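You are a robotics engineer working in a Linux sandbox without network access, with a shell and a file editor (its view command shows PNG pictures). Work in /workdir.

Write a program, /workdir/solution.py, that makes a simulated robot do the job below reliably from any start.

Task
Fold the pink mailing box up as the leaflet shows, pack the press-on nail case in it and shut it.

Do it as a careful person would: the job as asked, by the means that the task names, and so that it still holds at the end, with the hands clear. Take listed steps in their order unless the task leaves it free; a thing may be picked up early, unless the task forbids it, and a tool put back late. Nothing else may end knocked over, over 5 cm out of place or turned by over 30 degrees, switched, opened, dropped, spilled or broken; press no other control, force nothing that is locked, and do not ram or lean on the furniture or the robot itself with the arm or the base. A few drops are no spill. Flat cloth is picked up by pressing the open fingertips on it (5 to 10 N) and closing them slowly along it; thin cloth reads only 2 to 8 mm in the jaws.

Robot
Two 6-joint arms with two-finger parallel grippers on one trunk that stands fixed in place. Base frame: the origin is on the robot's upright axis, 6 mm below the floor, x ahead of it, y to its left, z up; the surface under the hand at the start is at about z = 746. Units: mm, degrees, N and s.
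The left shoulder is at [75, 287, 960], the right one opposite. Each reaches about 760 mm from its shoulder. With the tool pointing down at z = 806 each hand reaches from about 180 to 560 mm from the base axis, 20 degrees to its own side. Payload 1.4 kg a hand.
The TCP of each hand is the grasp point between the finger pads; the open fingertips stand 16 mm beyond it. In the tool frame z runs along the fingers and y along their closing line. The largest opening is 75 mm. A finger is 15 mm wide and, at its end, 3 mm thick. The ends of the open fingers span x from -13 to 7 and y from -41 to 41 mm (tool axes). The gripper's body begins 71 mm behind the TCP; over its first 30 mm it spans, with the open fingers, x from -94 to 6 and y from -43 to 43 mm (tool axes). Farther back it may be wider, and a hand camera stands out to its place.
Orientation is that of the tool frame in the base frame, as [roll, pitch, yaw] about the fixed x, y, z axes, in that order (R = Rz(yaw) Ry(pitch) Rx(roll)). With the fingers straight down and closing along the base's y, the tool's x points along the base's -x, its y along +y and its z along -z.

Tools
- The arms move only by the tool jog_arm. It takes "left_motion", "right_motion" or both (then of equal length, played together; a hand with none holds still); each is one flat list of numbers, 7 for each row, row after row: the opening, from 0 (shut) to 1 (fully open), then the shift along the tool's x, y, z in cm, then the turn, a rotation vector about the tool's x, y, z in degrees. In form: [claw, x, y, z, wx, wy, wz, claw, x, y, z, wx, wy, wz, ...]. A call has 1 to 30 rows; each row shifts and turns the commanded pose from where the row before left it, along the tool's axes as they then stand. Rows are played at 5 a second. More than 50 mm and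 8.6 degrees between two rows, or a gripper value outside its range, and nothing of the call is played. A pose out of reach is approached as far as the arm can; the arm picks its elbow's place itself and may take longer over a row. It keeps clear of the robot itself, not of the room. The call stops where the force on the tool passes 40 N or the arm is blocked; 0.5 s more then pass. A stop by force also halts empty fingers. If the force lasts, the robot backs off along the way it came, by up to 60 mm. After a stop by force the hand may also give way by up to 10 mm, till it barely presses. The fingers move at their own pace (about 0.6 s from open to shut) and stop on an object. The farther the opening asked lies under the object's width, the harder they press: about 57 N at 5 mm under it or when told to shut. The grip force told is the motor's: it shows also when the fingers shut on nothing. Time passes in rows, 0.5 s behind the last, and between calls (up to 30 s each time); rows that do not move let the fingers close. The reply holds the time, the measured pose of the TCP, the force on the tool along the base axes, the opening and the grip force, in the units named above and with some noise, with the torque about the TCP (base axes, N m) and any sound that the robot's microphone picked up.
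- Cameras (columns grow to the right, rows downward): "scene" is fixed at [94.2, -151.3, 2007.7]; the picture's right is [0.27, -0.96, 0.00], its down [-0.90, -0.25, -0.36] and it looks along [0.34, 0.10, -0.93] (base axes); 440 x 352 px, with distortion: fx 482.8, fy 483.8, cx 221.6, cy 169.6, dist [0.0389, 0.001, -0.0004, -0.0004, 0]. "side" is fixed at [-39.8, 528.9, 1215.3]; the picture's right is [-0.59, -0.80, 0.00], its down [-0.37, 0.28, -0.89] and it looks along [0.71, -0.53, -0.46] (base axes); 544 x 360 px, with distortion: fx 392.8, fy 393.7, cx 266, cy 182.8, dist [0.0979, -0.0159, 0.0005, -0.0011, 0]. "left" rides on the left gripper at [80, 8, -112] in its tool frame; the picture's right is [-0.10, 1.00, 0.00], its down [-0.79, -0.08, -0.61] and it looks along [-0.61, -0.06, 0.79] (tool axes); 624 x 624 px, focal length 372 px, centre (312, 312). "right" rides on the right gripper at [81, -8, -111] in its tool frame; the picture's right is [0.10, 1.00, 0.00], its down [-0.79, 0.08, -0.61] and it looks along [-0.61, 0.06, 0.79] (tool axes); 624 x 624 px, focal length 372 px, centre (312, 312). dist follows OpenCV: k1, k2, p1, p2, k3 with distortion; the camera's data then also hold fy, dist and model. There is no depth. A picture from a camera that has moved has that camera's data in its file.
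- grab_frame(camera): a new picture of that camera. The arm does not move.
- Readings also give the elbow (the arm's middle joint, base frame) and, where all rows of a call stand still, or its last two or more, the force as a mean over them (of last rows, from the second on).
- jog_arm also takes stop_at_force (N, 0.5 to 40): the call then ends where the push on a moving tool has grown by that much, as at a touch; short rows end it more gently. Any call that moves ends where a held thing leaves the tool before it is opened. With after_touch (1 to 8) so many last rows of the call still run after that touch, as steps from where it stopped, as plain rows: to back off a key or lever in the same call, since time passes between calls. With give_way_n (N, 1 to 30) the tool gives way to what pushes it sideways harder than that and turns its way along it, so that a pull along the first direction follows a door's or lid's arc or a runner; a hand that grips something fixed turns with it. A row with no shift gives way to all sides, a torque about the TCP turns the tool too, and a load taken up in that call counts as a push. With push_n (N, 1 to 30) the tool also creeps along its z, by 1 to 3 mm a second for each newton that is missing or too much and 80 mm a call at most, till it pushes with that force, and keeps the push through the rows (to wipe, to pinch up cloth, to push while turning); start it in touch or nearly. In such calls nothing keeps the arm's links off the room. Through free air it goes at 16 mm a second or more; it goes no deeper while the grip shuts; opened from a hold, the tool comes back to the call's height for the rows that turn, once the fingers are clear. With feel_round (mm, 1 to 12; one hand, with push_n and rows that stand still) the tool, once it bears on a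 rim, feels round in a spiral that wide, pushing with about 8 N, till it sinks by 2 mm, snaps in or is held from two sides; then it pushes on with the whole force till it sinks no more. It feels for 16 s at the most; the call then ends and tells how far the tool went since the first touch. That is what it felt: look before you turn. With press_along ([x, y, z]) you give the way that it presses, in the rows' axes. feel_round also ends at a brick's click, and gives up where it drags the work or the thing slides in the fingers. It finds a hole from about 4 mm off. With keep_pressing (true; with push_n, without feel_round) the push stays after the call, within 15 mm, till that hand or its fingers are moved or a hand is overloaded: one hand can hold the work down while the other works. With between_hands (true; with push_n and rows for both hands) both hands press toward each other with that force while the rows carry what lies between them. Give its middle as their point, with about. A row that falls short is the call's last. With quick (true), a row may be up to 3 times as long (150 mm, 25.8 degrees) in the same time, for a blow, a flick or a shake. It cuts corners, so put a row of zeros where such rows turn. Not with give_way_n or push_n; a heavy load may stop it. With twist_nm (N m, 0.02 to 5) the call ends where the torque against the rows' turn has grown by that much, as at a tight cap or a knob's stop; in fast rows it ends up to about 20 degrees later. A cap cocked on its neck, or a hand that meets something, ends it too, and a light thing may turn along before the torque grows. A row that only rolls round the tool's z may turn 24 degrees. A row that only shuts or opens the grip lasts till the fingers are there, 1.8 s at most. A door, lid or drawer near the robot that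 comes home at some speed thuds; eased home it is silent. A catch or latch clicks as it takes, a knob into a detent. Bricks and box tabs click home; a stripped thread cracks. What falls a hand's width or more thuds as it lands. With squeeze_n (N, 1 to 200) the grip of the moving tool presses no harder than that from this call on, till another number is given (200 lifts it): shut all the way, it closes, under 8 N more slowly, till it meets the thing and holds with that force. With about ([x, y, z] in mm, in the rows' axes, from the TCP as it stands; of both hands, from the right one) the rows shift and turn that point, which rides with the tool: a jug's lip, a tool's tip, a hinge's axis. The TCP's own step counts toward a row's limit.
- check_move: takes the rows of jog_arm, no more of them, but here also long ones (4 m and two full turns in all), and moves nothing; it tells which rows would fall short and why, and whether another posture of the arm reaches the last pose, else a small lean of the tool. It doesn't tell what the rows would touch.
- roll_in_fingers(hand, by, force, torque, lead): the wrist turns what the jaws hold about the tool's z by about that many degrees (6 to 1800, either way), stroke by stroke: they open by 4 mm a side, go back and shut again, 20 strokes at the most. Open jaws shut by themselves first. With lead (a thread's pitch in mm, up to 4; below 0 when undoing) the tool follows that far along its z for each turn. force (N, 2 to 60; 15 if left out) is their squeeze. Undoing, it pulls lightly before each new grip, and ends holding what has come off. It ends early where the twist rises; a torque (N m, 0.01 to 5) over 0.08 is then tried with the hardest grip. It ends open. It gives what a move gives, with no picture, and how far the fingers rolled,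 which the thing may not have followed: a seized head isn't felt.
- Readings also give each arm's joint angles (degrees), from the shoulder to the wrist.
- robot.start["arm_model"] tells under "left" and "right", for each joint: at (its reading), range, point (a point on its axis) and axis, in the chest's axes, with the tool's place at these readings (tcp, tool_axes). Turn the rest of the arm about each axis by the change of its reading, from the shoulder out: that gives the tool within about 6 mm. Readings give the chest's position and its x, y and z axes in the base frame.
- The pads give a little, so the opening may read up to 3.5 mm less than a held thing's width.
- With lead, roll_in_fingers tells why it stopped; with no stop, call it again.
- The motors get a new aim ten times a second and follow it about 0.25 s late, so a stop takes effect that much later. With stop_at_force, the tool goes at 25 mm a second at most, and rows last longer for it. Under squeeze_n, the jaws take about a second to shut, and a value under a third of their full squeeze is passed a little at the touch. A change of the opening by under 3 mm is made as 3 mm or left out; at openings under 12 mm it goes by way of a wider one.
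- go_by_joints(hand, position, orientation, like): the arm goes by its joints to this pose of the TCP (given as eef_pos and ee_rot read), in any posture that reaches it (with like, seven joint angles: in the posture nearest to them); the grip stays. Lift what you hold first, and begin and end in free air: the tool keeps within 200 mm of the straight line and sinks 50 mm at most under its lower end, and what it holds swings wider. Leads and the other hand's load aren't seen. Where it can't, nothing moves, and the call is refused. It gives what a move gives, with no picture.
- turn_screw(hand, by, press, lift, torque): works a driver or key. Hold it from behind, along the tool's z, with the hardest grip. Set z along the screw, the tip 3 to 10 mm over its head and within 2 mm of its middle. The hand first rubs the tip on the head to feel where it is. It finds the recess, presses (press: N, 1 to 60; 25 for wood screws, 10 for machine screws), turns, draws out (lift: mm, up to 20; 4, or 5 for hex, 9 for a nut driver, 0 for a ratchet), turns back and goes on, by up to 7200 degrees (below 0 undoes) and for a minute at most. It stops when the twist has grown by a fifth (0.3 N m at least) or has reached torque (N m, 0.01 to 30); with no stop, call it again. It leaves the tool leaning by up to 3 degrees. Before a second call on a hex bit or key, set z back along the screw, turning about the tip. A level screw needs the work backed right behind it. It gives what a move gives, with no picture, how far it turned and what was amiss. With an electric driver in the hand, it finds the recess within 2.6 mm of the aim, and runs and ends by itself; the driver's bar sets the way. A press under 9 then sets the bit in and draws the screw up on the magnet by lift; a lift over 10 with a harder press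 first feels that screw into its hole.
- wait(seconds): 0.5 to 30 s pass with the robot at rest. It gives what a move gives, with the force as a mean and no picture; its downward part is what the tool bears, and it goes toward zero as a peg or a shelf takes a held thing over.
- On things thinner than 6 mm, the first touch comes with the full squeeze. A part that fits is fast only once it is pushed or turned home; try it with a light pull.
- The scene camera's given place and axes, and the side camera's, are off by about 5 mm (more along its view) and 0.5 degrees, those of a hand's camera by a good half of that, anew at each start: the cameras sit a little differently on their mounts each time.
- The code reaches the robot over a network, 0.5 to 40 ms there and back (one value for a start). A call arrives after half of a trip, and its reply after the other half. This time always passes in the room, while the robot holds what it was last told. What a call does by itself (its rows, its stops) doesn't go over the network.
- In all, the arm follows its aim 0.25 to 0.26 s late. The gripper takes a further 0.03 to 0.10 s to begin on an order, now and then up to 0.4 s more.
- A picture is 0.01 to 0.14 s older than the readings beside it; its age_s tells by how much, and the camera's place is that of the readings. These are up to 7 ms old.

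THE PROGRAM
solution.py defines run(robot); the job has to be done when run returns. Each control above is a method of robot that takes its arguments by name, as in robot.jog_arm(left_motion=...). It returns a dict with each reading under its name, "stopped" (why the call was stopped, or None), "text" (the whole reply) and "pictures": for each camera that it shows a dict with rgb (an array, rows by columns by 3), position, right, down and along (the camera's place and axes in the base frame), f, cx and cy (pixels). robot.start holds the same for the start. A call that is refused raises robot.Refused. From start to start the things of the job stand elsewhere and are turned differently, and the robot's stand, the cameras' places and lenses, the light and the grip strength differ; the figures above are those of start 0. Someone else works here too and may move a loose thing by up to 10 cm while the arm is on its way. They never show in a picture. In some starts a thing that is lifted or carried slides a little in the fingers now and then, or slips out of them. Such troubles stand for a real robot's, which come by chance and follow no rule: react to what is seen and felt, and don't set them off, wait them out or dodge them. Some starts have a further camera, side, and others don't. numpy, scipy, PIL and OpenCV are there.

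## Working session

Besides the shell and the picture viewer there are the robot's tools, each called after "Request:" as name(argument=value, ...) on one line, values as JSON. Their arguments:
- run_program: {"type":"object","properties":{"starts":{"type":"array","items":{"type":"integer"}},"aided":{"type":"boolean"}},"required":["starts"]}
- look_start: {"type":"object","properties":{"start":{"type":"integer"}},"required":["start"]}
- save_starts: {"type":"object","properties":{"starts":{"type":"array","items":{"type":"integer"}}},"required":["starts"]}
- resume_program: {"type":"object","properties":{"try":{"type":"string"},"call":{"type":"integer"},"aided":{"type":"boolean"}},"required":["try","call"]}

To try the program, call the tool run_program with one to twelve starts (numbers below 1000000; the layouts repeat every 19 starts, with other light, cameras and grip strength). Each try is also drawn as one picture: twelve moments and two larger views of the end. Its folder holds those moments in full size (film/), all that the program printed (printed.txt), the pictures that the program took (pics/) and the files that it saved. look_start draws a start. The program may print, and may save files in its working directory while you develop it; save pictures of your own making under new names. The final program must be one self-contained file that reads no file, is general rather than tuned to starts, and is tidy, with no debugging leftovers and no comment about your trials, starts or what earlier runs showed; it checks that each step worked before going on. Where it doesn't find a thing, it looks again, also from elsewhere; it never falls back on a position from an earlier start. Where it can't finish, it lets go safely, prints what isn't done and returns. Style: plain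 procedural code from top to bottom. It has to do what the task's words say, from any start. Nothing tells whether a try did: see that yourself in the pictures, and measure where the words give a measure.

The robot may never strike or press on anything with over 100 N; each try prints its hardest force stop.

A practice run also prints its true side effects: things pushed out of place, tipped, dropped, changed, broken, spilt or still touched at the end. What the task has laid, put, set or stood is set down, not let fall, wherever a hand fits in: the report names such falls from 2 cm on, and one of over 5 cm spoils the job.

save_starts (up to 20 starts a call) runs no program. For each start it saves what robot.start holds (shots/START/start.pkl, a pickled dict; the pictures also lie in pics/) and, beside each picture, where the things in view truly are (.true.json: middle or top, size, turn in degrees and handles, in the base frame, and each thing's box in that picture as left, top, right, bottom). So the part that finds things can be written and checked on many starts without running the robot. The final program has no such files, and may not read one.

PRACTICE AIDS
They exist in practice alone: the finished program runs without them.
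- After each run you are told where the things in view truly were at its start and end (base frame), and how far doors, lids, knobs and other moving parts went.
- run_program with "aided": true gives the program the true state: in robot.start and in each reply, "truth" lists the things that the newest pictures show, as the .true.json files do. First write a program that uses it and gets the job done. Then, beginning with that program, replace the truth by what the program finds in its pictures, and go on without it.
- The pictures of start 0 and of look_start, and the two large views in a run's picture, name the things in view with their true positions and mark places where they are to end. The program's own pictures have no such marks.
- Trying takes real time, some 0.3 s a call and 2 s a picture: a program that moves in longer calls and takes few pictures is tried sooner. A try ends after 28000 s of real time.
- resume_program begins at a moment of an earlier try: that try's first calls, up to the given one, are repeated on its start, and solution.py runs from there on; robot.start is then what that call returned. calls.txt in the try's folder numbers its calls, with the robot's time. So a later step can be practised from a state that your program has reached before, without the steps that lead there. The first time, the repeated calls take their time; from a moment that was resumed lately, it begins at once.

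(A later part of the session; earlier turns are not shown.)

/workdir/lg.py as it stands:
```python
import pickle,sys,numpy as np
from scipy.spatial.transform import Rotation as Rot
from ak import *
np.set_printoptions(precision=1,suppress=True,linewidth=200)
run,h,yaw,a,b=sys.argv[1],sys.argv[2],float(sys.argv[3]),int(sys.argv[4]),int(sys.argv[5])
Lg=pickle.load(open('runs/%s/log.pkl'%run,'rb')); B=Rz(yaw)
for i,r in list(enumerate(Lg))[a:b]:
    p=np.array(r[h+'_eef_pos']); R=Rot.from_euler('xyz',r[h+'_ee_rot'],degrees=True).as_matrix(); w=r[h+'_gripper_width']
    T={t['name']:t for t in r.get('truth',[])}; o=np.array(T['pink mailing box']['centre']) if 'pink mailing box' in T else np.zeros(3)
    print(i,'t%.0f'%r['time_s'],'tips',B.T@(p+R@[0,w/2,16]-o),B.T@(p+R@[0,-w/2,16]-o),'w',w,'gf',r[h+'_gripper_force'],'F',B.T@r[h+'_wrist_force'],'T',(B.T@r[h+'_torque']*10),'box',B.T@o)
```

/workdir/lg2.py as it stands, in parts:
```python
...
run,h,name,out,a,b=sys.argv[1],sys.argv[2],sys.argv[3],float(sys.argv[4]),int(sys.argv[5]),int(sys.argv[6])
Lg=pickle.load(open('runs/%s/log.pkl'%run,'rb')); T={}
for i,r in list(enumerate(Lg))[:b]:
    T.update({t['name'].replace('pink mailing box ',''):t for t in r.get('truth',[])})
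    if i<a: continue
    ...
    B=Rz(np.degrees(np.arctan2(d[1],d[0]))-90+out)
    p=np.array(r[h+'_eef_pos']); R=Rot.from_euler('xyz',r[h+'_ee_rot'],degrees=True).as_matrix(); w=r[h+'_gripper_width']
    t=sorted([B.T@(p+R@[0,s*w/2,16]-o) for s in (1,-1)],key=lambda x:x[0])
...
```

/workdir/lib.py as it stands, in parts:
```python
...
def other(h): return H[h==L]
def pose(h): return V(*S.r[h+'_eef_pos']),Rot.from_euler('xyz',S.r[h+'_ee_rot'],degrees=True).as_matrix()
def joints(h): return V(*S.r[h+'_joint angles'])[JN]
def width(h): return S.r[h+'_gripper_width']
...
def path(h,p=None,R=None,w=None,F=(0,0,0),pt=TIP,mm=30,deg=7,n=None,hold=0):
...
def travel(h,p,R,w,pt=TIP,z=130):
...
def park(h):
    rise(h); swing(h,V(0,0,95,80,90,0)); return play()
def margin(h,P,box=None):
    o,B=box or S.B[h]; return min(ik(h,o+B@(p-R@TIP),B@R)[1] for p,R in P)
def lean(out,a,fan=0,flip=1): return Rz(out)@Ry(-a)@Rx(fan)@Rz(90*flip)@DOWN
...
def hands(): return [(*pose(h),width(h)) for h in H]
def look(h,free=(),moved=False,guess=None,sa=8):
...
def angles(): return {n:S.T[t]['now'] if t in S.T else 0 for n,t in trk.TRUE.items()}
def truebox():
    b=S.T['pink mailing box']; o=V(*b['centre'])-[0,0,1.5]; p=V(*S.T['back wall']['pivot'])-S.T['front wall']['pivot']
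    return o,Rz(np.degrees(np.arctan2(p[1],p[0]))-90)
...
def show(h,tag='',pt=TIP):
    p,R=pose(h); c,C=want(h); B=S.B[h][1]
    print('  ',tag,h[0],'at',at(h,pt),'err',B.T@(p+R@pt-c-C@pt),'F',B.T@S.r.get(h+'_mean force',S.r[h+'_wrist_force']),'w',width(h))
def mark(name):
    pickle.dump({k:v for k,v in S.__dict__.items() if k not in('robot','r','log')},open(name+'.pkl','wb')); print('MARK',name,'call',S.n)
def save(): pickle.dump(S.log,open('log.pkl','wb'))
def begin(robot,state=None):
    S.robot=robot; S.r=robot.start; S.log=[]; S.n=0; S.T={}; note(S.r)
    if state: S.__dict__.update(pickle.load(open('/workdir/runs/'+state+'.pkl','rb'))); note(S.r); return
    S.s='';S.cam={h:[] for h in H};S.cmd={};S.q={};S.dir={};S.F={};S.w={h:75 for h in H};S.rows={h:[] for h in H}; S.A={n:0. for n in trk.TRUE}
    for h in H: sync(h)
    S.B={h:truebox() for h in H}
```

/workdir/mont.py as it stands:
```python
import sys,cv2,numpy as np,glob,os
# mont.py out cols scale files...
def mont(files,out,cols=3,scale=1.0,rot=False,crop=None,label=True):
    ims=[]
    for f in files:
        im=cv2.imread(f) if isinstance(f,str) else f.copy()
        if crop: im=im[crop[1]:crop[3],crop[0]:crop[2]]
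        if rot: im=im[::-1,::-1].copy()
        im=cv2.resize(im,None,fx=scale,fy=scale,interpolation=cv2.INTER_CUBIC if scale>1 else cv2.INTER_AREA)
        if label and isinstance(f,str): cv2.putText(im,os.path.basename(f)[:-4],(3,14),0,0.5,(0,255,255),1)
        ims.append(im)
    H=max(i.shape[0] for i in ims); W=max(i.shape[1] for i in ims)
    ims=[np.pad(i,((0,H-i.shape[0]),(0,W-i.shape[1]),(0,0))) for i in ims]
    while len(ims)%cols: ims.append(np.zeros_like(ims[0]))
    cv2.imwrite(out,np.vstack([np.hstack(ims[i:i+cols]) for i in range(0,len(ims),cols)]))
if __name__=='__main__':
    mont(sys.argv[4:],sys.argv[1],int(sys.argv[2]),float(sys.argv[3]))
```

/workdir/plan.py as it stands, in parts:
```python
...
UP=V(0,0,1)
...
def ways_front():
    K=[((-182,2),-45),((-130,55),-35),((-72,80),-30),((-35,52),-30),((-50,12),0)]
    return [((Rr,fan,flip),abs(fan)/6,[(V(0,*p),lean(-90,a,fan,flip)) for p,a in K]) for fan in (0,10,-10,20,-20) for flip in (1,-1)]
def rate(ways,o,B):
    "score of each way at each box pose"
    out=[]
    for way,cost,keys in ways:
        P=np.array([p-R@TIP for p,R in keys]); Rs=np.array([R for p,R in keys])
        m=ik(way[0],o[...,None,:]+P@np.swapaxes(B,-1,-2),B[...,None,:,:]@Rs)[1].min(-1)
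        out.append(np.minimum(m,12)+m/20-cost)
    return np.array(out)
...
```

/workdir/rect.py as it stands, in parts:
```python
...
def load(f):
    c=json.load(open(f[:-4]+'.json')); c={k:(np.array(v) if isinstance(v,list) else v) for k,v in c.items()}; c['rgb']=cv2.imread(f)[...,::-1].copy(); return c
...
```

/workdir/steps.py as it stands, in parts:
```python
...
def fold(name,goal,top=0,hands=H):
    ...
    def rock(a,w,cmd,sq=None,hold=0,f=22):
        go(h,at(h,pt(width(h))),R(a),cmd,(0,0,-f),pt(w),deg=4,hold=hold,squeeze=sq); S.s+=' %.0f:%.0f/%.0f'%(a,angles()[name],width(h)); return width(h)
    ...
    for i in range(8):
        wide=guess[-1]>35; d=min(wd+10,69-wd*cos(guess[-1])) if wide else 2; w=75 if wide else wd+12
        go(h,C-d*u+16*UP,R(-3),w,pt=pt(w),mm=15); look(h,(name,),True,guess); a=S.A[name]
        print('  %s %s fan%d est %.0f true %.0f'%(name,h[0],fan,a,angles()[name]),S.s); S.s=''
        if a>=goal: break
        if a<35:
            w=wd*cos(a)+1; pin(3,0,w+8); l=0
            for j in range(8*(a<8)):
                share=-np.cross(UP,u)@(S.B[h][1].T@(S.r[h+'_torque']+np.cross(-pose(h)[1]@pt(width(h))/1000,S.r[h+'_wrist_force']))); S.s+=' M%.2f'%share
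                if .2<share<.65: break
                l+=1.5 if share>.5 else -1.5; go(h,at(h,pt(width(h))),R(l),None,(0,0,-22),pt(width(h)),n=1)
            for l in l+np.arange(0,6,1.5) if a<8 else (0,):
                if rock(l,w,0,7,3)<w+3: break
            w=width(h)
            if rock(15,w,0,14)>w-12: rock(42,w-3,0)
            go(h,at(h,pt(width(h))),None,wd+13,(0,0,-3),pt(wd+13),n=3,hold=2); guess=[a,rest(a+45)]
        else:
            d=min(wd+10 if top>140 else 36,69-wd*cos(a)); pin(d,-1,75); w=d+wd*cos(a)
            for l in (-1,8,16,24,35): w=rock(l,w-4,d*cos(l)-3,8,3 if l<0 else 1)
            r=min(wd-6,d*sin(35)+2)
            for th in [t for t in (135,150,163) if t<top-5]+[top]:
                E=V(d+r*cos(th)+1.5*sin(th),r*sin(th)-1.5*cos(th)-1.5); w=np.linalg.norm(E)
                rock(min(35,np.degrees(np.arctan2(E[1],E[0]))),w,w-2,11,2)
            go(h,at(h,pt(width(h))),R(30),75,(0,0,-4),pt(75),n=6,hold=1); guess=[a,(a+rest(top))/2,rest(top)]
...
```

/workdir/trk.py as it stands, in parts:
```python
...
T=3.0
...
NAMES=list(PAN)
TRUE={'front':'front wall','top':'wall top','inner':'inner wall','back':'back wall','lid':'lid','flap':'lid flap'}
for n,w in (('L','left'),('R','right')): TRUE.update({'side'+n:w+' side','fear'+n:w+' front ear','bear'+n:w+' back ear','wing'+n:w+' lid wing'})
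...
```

```bash
cd /workdir; ls runs/025_start9/*.jpg | tail -9; python lg.py 025_start9 left 17 128 140 | cut -c1-170; python lg.py 025_start1 left 16 108 122 | cut -c1-170; python - <<'E'
import cv2,glob
from mont import mont
f=sorted(glob.glob('runs/025_start9/look*.jpg'))[-8:-6]+sorted(glob.glob('runs/025_start1/look*.jpg'))[-9:-7]
print(f)
mont([cv2.imread(x) for x in f],'tmp/a.png',2)
E
```

```text
runs/025_start9/look134l.jpg
runs/025_start9/look144l.jpg
runs/025_start9/look146l.jpg
runs/025_start9/look156l.jpg
runs/025_start9/look160l.jpg
runs/025_start9/look164r.jpg
runs/025_start9/look174r.jpg
runs/025_start9/look176r.jpg
runs/025_start9/look186r.jpg
128 t201 tips [68.5 84.8 24.2] [68.5 84.8 24.2] w 0.0 gf 10.3 F [2.2 1.6 0.4] T [ 0.1  0.5 -0.3] box [394.6 -70.5 732. ]
129 t202 tips [68.7 67.2 27.3] [68.7 67.2 27.3] w 0.0 gf 10.5 F [-0.7  2.6  0.7] T [-0.1  0.1  0. ] box [394.6 -70.5 732. ]
130 t204 tips [72.9 54.1 27.3] [72.9 54.1 27.3] w 0.0 gf 10.4 F [-1.2  3.6  1.8] T [ 0.1 -0.4 -0.1] box [394.6 -70.5 732. ]
131 t205 tips [77.6 40.3 26.2] [77.6 40.3 26.2] w 0.0 gf 10.7 F [-2.7  2.2  0.3] T [-0.1  0.1  0. ] box [394.6 -70.5 732. ]
132 t206 tips [77.6 40.3 26.3] [77.6 40.3 26.3] w 0.0 gf 11.2 F [-1.9  2.7  0.8] T [-0.1 -0.6 -0.5] box [394.6 -70.5 732. ]
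133 t207 tips [64.9 58.  74.8] [64.9 58.  74.8] w 0.0 gf 10.5 F [-0.3 -0.9 -1.8] T [ 0.1 -0.9 -0.1] box [394.6 -70.5 732. ]
134 t212 tips [-14.7 265.6 272. ] [-14.7 265.6 272. ] w 0.0 gf 11.0 F [ 1.2 -1.   0.1] T [-0.3 -0.2 -0.3] box [394.6 -70.5 732. ]
135 t217 tips [-12.4 265.9 271.9] [-12.4 265.9 271.9] w 0.0 gf 10.8 F [ 1.  -0.4 -0.3] T [-0.2 -0.1 -0.4] box [392.4 -70.8 732. ]
136 t222 tips [ 46.8 101.2  53.2] [-28.  107.   54.9] w 75.0 gf 0.0 F [-0.  -0.1  1.2] T [0.7 0.4 0.3] box [392.4 -70.8 732. ]
137 t224 tips [34.2 96.1 -0.8] [-40.5 101.4   0.8] w 74.9 gf 0.0 F [-0.2  2.1 24.2] T [ 0.2  1.6 -1.9] box [392.4 -70.8 732. ]
138 t225 tips [33.9 98.  -0.3] [-40.7 103.1   0.8] w 74.8 gf 0.1 F [ 3.8 -1.8 17.9] T [0.5 6.4 0. ] box [392.4 -70.8 732. ]
139 t230 tips [34.5 97.5  0.1] [-40.1 102.5   0.9] w 74.8 gf 0.0 F [ 3.5 -2.1 17.1] T [ 0.4  6.6 -0.3] box [392.4 -70.8 732. ]
108 t191 tips [116.9 115.6  59.2] [116.9 115.6  59.2] w 0.0 gf 0.1 F [-2.   0.2  0.8] T [0.2 0.4 0.5] box [392.6 -71.  736. ]
109 t193 tips [102.7 105.6  25.3] [102.7 105.6  25.3] w 0.0 gf 0.0 F [ 2.1  0.2 -0.6] T [-0.4  0.5 -0.1] box [392.6 -71.  736. ]
110 t194 tips [ 86.3 105.4  27.1] [ 86.3 105.4  27.1] w 0.0 gf 0.1 F [ 3.1 -0.1  1.9] T [0.  0.  0.1] box [392.6 -71.  736. ]
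111 t195 tips [ 71.4 100.8  25.8] [ 71.4 100.8  25.8] w 0.0 gf 0.0 F [ 0.4 -0.   1.6] T [-0.4  0.2 -0.2] box [392.6 -71.  736. ]
112 t196 tips [62.2 88.5 26.5] [62.2 88.5 26.5] w 0.0 gf 0.1 F [3.5 0.  0.6] T [ 0.2  0.5 -0.1] box [392.6 -71.  736. ]
113 t198 tips [64.9 70.5 29. ] [64.9 70.5 29. ] w 0.0 gf 0.1 F [-0.4  2.5  1.7] T [-0.3  0.4  0. ] box [392.6 -71.  736. ]
114 t199 tips [69.3 57.2 28.1] [69.3 57.2 28.1] w 0.0 gf 0.1 F [-0.7  2.2  0.3] T [-0.3 -0.  -0.3] box [392.6 -71.  736. ]
115 t200 tips [75.6 45.3 25.6] [75.6 45.3 25.6] w 0.0 gf 0.1 F [-1.4  2.6  0.7] T [ 0.1 -0.1 -0.6] box [392.6 -71.  736. ]
116 t201 tips [75.6 45.3 25.6] [75.6 45.3 25.6] w 0.0 gf 0.1 F [-1.9  2.   1.3] T [-0.1  0.4 -0.3] box [392.6 -71.  736. ]
117 t202 tips [64.1 63.1 74.5] [64.1 63.1 74.5] w 0.0 gf 0.0 F [-0.5  0.8 -1.3] T [-0.1 -0.7  0. ] box [392.6 -71.  736. ]
118 t206 tips [-16.6 273.2 267.8] [-16.6 273.2 267.8] w 0.0 gf 0.1 F [ 1.2 -0.6  1.6] T [-0.  -0.5 -0.3] box [392.6 -71.  736. ]
119 t211 tips [-16.  274.5 267.1] [-16.  274.5 267.1] w 0.0 gf 0.2 F [ 1.5 -0.7  0.7] T [ 0.1 -0.3  0. ] box [391.4 -71.7 736. ]
120 t216 tips [ 39.6 109.5  53.6] [-35.5 109.5  57.8] w 75.2 gf 0.0 F [0.4 0.7 0.4] T [0.7 0.1 0.2] box [391.4 -71.7 736. ]
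121 t218 tips [ 27.7 112.7  -3.5] [-47.  112.7   0.9] w 74.8 gf 0.1 F [ 0.2  1.1 25.1] T [-0.2  1.3 -2.2] box [391.4 -71.7 736. ]
['runs/025_start9/look144l.jpg', 'runs/025_start9/look146l.jpg', 'runs/025_start1/look117l.jpg', 'runs/025_start1/look127l.jpg']
```

View /workdir/tmp/a.png

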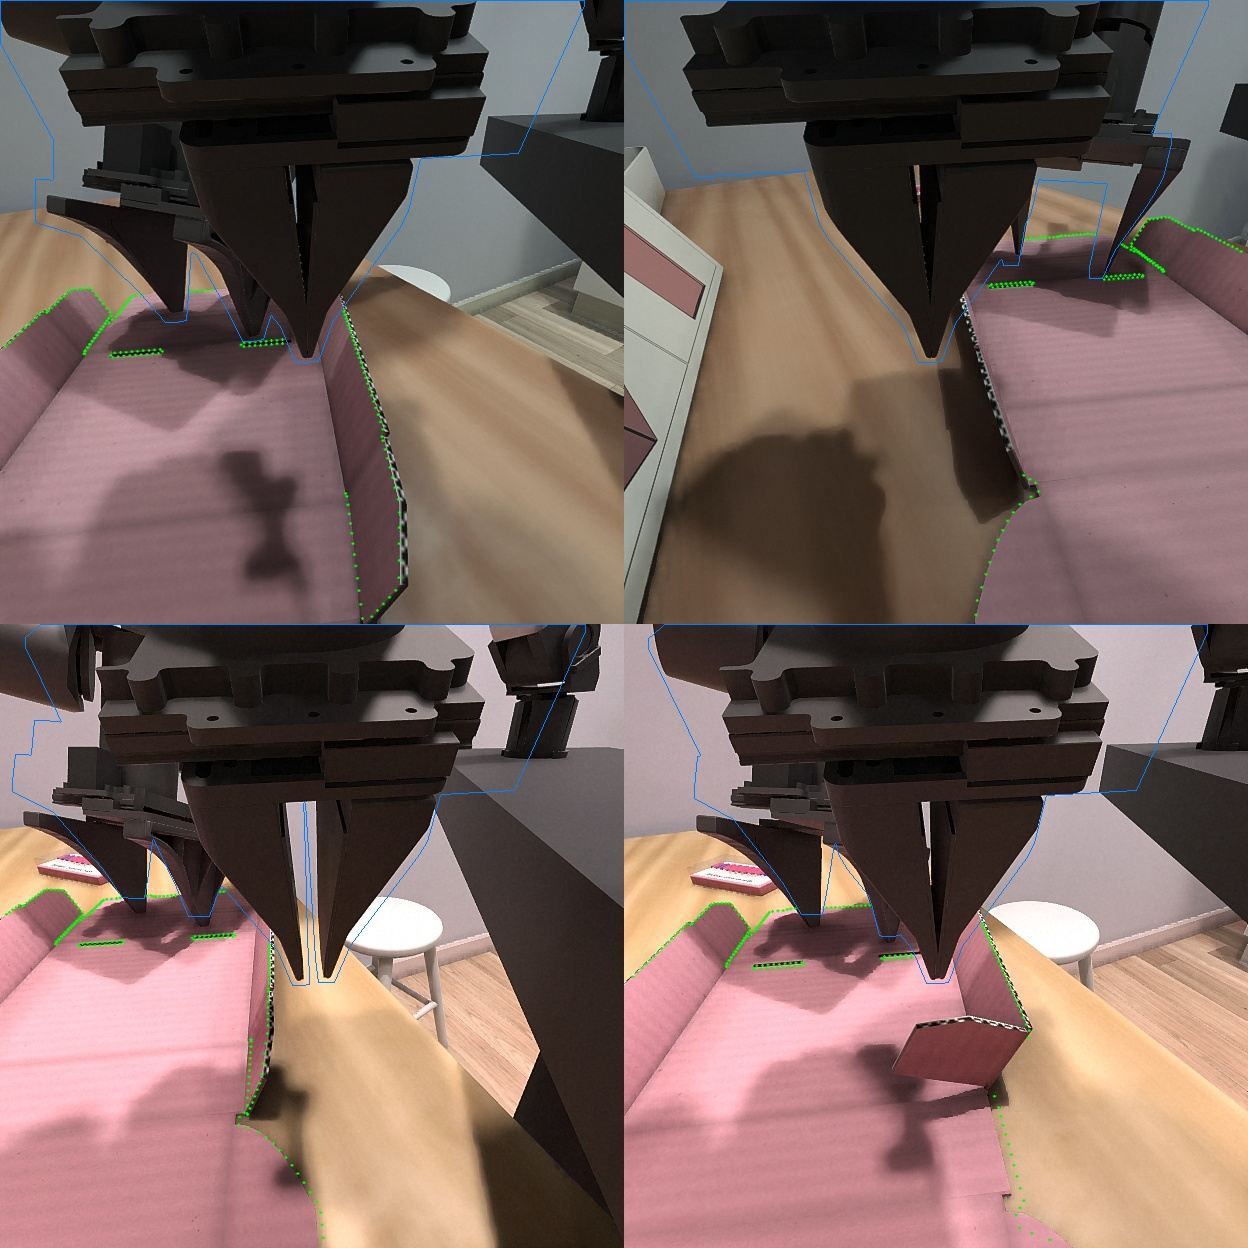

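```bash
cd /workdir; cat > lg3.py <<'E'
import pickle,sys,numpy as np
from scipy.spatial.transform import Rotation as Rot
from ak import *
import trk
np.set_printoptions(precision=0,suppress=True,linewidth=200)
run,h,a,b=sys.argv[1],sys.argv[2],int(sys.argv[3]),int(sys.argv[4]); names=sys.argv[5:]
Lg=pickle.load(open('runs/%s/log.pkl'%run,'rb')); T={}
for i,r in list(enumerate(Lg))[:b]:
    T.update({t['name'].replace('pink mailing box ',''):t for t in r.get('truth',[])})
    if i<a: continue
    o=np.array(T['pink mailing box']['centre']); d=np.array(T['back wall']['pivot'])-T['front wall']['pivot']
    B=Rz(np.degrees(np.arctan2(d[1],d[0]))-90)
    p=np.array(r[h+'_eef_pos']); R=Rot.from_euler('xyz',r[h+'_ee_rot'],degrees=True).as_matrix(); w=r[h+'_gripper_width']
    print(i,B.T@(p+R@[0,0,16]-o),'w',w,'F',B.T@r[h+'_wrist_force'],'box',o,*['%.0f'%T[trk.TRUE[n]]['now'] for n in names])
E
python lg3.py 025_start9 left 110 121 sideL bearL; python lg3.py 025_start1 left 96 106 sideL bearL; grep -c . runs/025_start9/calls.txt; sed -n 130,146p runs/025_start9/calls.txt | cut -c1-100
```

```text
110 [-15. 267. 271.] w 75.0 F [ 1. -0.  0.] box [398.  48. 732.] 67 0
111 [-15. 267. 271.] w 75.0 F [ 1. -0.  0.] box [398.  48. 732.] 67 0
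112 [-15. 267. 271.] w 75.0 F [ 2. -1.  1.] box [398.  48. 732.] 67 0
113 [-15. 267. 271.] w 75.0 F [ 1. -1.  1.] box [398.  48. 732.] 67 0
114 [-114.  113.   72.] w 14.0 F [-1.  1.  1.] box [398.  48. 732.] 67 0
115 [-106.   98.   21.] w 0.0 F [-3.  2.  1.] box [398.  48. 732.] 67 1
116 [-90.  96.  23.] w 0.0 F [-3.  2.  1.] box [398.  48. 732.] 83 11
117 [-81.  94.  22.] w 0.0 F [-1.  0.  1.] box [398.  48. 732.] 95 15
118 [-81.  91.  21.] w 0.0 F [-3.  5.  3.] box [398.  48. 732.] 98 17
119 [-82.  80.  17.] w 0.0 F [-3.  5.  1.] box [398.  48. 732.] 104 9
120 [-85.  62.  18.] w 0.0 F [-2.  2.  2.] box [398.  48. 732.] 101 4
96 [-18. 275. 268.] w 75.2 F [ 2. -1.  0.] box [397.  40. 736.] 67 -0
97 [-18. 275. 268.] w 75.2 F [ 1. -1.  1.] box [397.  40. 736.] 67 -0
98 [-120.  111.   76.] w 8.0 F [ 1. -1.  1.] box [397.  40. 736.] 67 -0
99 [-107.  112.   21.] w 0.0 F [-2.  1.  0.] box [397.  40. 736.] 67 -0
100 [-92. 112.  22.] w 0.0 F [-3.  4.  2.] box [397.  40. 736.] 78 10
101 [-79. 107.  19.] w 0.0 F [-3.  3.  1.] box [397.  40. 736.] 88 27
102 [-68.  95.  19.] w 0.0 F [-3.  3.  1.] box [397.  40. 736.] 88 63
103 [-64.  80.  19.] w 0.0 F [-2.  2.  2.] box [397.  40. 736.] 89 100
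104 [-69.  66.  17.] w 0.0 F [-2.  3.  2.] box [397.  40. 736.] 80 135
105 [-78.  55.  15.] w 0.0 F [-1.  3.  1.] box [397.  40. 736.] 65 155
188
130 174.4 s grab_frame
131 176.6 s jog_arm
132 177.4 s jog_arm
133 181.9 s jog_arm
134 181.9 s grab_frame
135 183.9 s jog_arm
136 185.0 s jog_arm
137 186.2 s jog_arm
138 187.3 s jog_arm
139 188.4 s jog_arm
140 189.5 s jog_arm
141 190.6 s jog_arm
142 191.5 s jog_arm
143 192.8 s jog_arm
144 192.8 s grab_frame
145 196.2 s jog_arm
146 196.2 s grab_frame
```

```bash
cd /workdir; python - <<'E'
s=open('steps.py').read()
s=s.replace("            if rock(15,w,0,14)>w-12: rock(42,w-3,0)\n","            go(h,hold=3,F=(0,0,-22),pt=pt(w),squeeze=14)\n            if rock(15,w,0)>w-12: rock(42,w-3,0)\n")
open('steps.py','w').write(s)
E
cat > solution.py <<'E'
import sys; sys.path.insert(0,'/workdir')
from steps import *
def run(robot):
    begin(robot,'025_start1/ears'); S.n=171; S.quiet=1; S.A.update(angles())
    fold('inner',30,110,(Rr,)); park(Rr); st('inner'); mark('inner')
    for y,a in ((10,-25),(20,-30)):
        ways=[((L,lean(90,a,fan,flip)),abs(fan)/6,[(V(20,y,3),lean(90,a,fan,flip))]) for fan in (0,10,-10,20,-20) for flip in (1,-1)]
        print(rate(ways,*S.B[L]))
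    print(rate(ways_front(),*S.B[Rr]))
    save()
E
```

```text
(no output)
```

Request:
resume_program(try="025_start1", call=171, aided=true)

```text
start 1: the program ran to its end; ended at 293 s after 24 calls; force stops 0; side effects: none; picture: runs/026_start1/film.png
truly, at the start (base frame, mm): pink mailing box middle [491.0, 52.0, 736.0], turned 46.0 degrees; press-on nail case middle [602.0, -168.0, 746.0], turned 167.0 degrees; pink mailing box inside top [490.0, 53.0, 738.0], turned 46.0 degrees; pink mailing box left lid wing middle [294.0, 105.0, 736.0], turned to 0.0 degrees (shut 90.0, open 0.0); pink mailing box lid middle [364.0, 174.0, 736.0], turned to 0.0 degrees (shut 90.0, open 0.0); pink mailing box left back ear middle [352.0, 36.0, 736.0], turned to 0.0 degrees (shut 90.0, open 0.0); pink mailing box lid flap middle [305.0, 230.0, 736.0], turned to 0.0 degrees (shut 90.0, open 0.0); pink mailing box back wall middle [426.0, 115.0, 736.0], turned to -0.0 degrees (shut 90.0, open 0.0); pink mailing box left side middle [417.0, -26.0, 736.0], turned to 0.0 degrees (shut 90.0, open 0.0); pink mailing box left front ear middle [484.0, -90.0, 736.0], turned to -0.0 degrees (shut 90.0, open 0.0); pink mailing box right lid wing middle [430.0, 247.0, 736.0], turned to 0.0 degrees (shut 90.0, open 0.0); pink mailing box right back ear middle [501.0, 192.0, 736.0], turned to 0.0 degrees (shut 90.0, open 0.0); pink mailing box right side middle [566.0, 130.0, 736.0], turned to 0.0 degrees (shut 90.0, open 0.0); pink mailing box front wall middle [557.0, -11.0, 736.0], turned to -0.0 degrees (shut 90.0, open 0.0); pink mailing box wall top middle [575.0, -28.0, 736.0], turned to -0.0 degrees (shut 90.0, open 0.0); pink mailing box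 inner wall middle [593.0, -45.0, 736.0], turned to 0.0 degrees (shut 90.0, open 0.0)
truly, at the end (base frame, mm): pink mailing box middle [393.0, 39.0, 736.0], turned 16.0 degrees; press-on nail case middle [602.0, -168.0, 746.0], turned 167.0 degrees; pink mailing box inside top [393.0, 41.0, 738.0], turned 16.0 degrees; pink mailing box lid flap middle [324.0, 287.0, 736.0], turned to 0.0 degrees (shut 90.0, open 0.0); pink mailing box lid middle [346.0, 209.0, 736.0], turned to 0.0 degrees (shut 90.0, open 0.0); pink mailing box left lid wing middle [251.0, 185.0, 736.0], turned to 0.0 degrees (shut 90.0, open 0.0); pink mailing box right lid wing middle [440.0, 238.0, 736.0], turned to 0.0 degrees (shut 90.0, open 0.0); pink mailing box left back ear middle [303.0, 86.0, 766.0], turned to 82.5 degrees (shut 90.0, open 0.0); pink mailing box right back ear middle [449.0, 128.0, 767.0], turned to 78.4 degrees (shut 90.0, open 0.0); pink mailing box back wall middle [369.0, 127.0, 736.0], turned to 0.0 degrees (shut 90.0, open 0.0); pink mailing box left front ear middle [343.0, -47.0, 767.0], turned to 82.0 degrees (shut 90.0, open 0.0); pink mailing box inner wall middle [430.0, -93.0, 747.0], turned to 28.9 degrees (shut 90.0, open 0.0); pink mailing box wall top middle [425.0, -72.0, 736.0], turned to 0.0 degrees (shut 90.0, open 0.0); pink mailing box left side middle [301.0, 13.0, 756.0], turned to 64.0 degrees (shut 90.0, open 0.0); pink mailing box front wall middle [418.0, -48.0, 736.0], turned to -0.0 degrees (shut 90.0, open 0.0); pink mailing box right side middle [488.0, 66.0, 755.0], turned to 57.7 degrees (shut 90.0, open 0.0)
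truly, parts that move: pink mailing box left lid wing turns from 90 (shut) to 0 (open) degrees: 0 at the start, 0 to 0 on the way, 0 at the end; pink mailing box lid turns from 90 (shut) to 0 (open) degrees: 0 at the start, 0 to 0.6 on the way, 0 at the end; pink mailing box left back ear turns from 90 (shut) to 0 (open) degrees: 0 at the start, -0.5 to 155.4 on the way, 82.5 at the end; pink mailing box lid flap turns from 90 (shut) to 0 (open) degrees: 0 at the start, 0 to 0 on the way, 0 at the end; pink mailing box back wall turns from 90 (shut) to 0 (open) degrees: -0 at the start, -0.3 to 0.7 on the way, 0 at the end; pink mailing box left side turns from 90 (shut) to 0 (open) degrees: 0 at the start, 0 to 134.4 on the way, 64 at the end; pink mailing box left front ear turns from 90 (shut) to 0 (open) degrees: -0 at the start, -0.5 to 154.7 on the way, 82 at the end; pink mailing box right lid wing turns from 90 (shut) to 0 (open) degrees: 0 at the start, 0 to 0 on the way, 0 at the end
  pick 6 of 14 score 10
  inner r fan20 est 0 true 0 
  inner r fan20 est 17 true 18  M0.02 M0.06 M0.43 -3:0/42 15:12/41 42:44/37
  inner r fan20 est 31 true 29  0:18/39 15:33/38 42:61/36
inner #195 [393  39 734] 16 t0 inner=29 sideL=64 fearL=82 bearL=82 sideR=58 fearR=77 bearR=78
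MARK inner call 195
[ -8.6  14.1 -17.5  12.8  -4.3  12.1 -27.6  10.5  -1.1  10.1]
[-10.1  14.  -19.8  12.7  -5.1  11.9 -30.9  10.9  -1.4  10. ]
[ 13.3 -62.9  12.2 -63.9   4.1 -60.2  10.2 -57.5 -17.8 -67.8]
```

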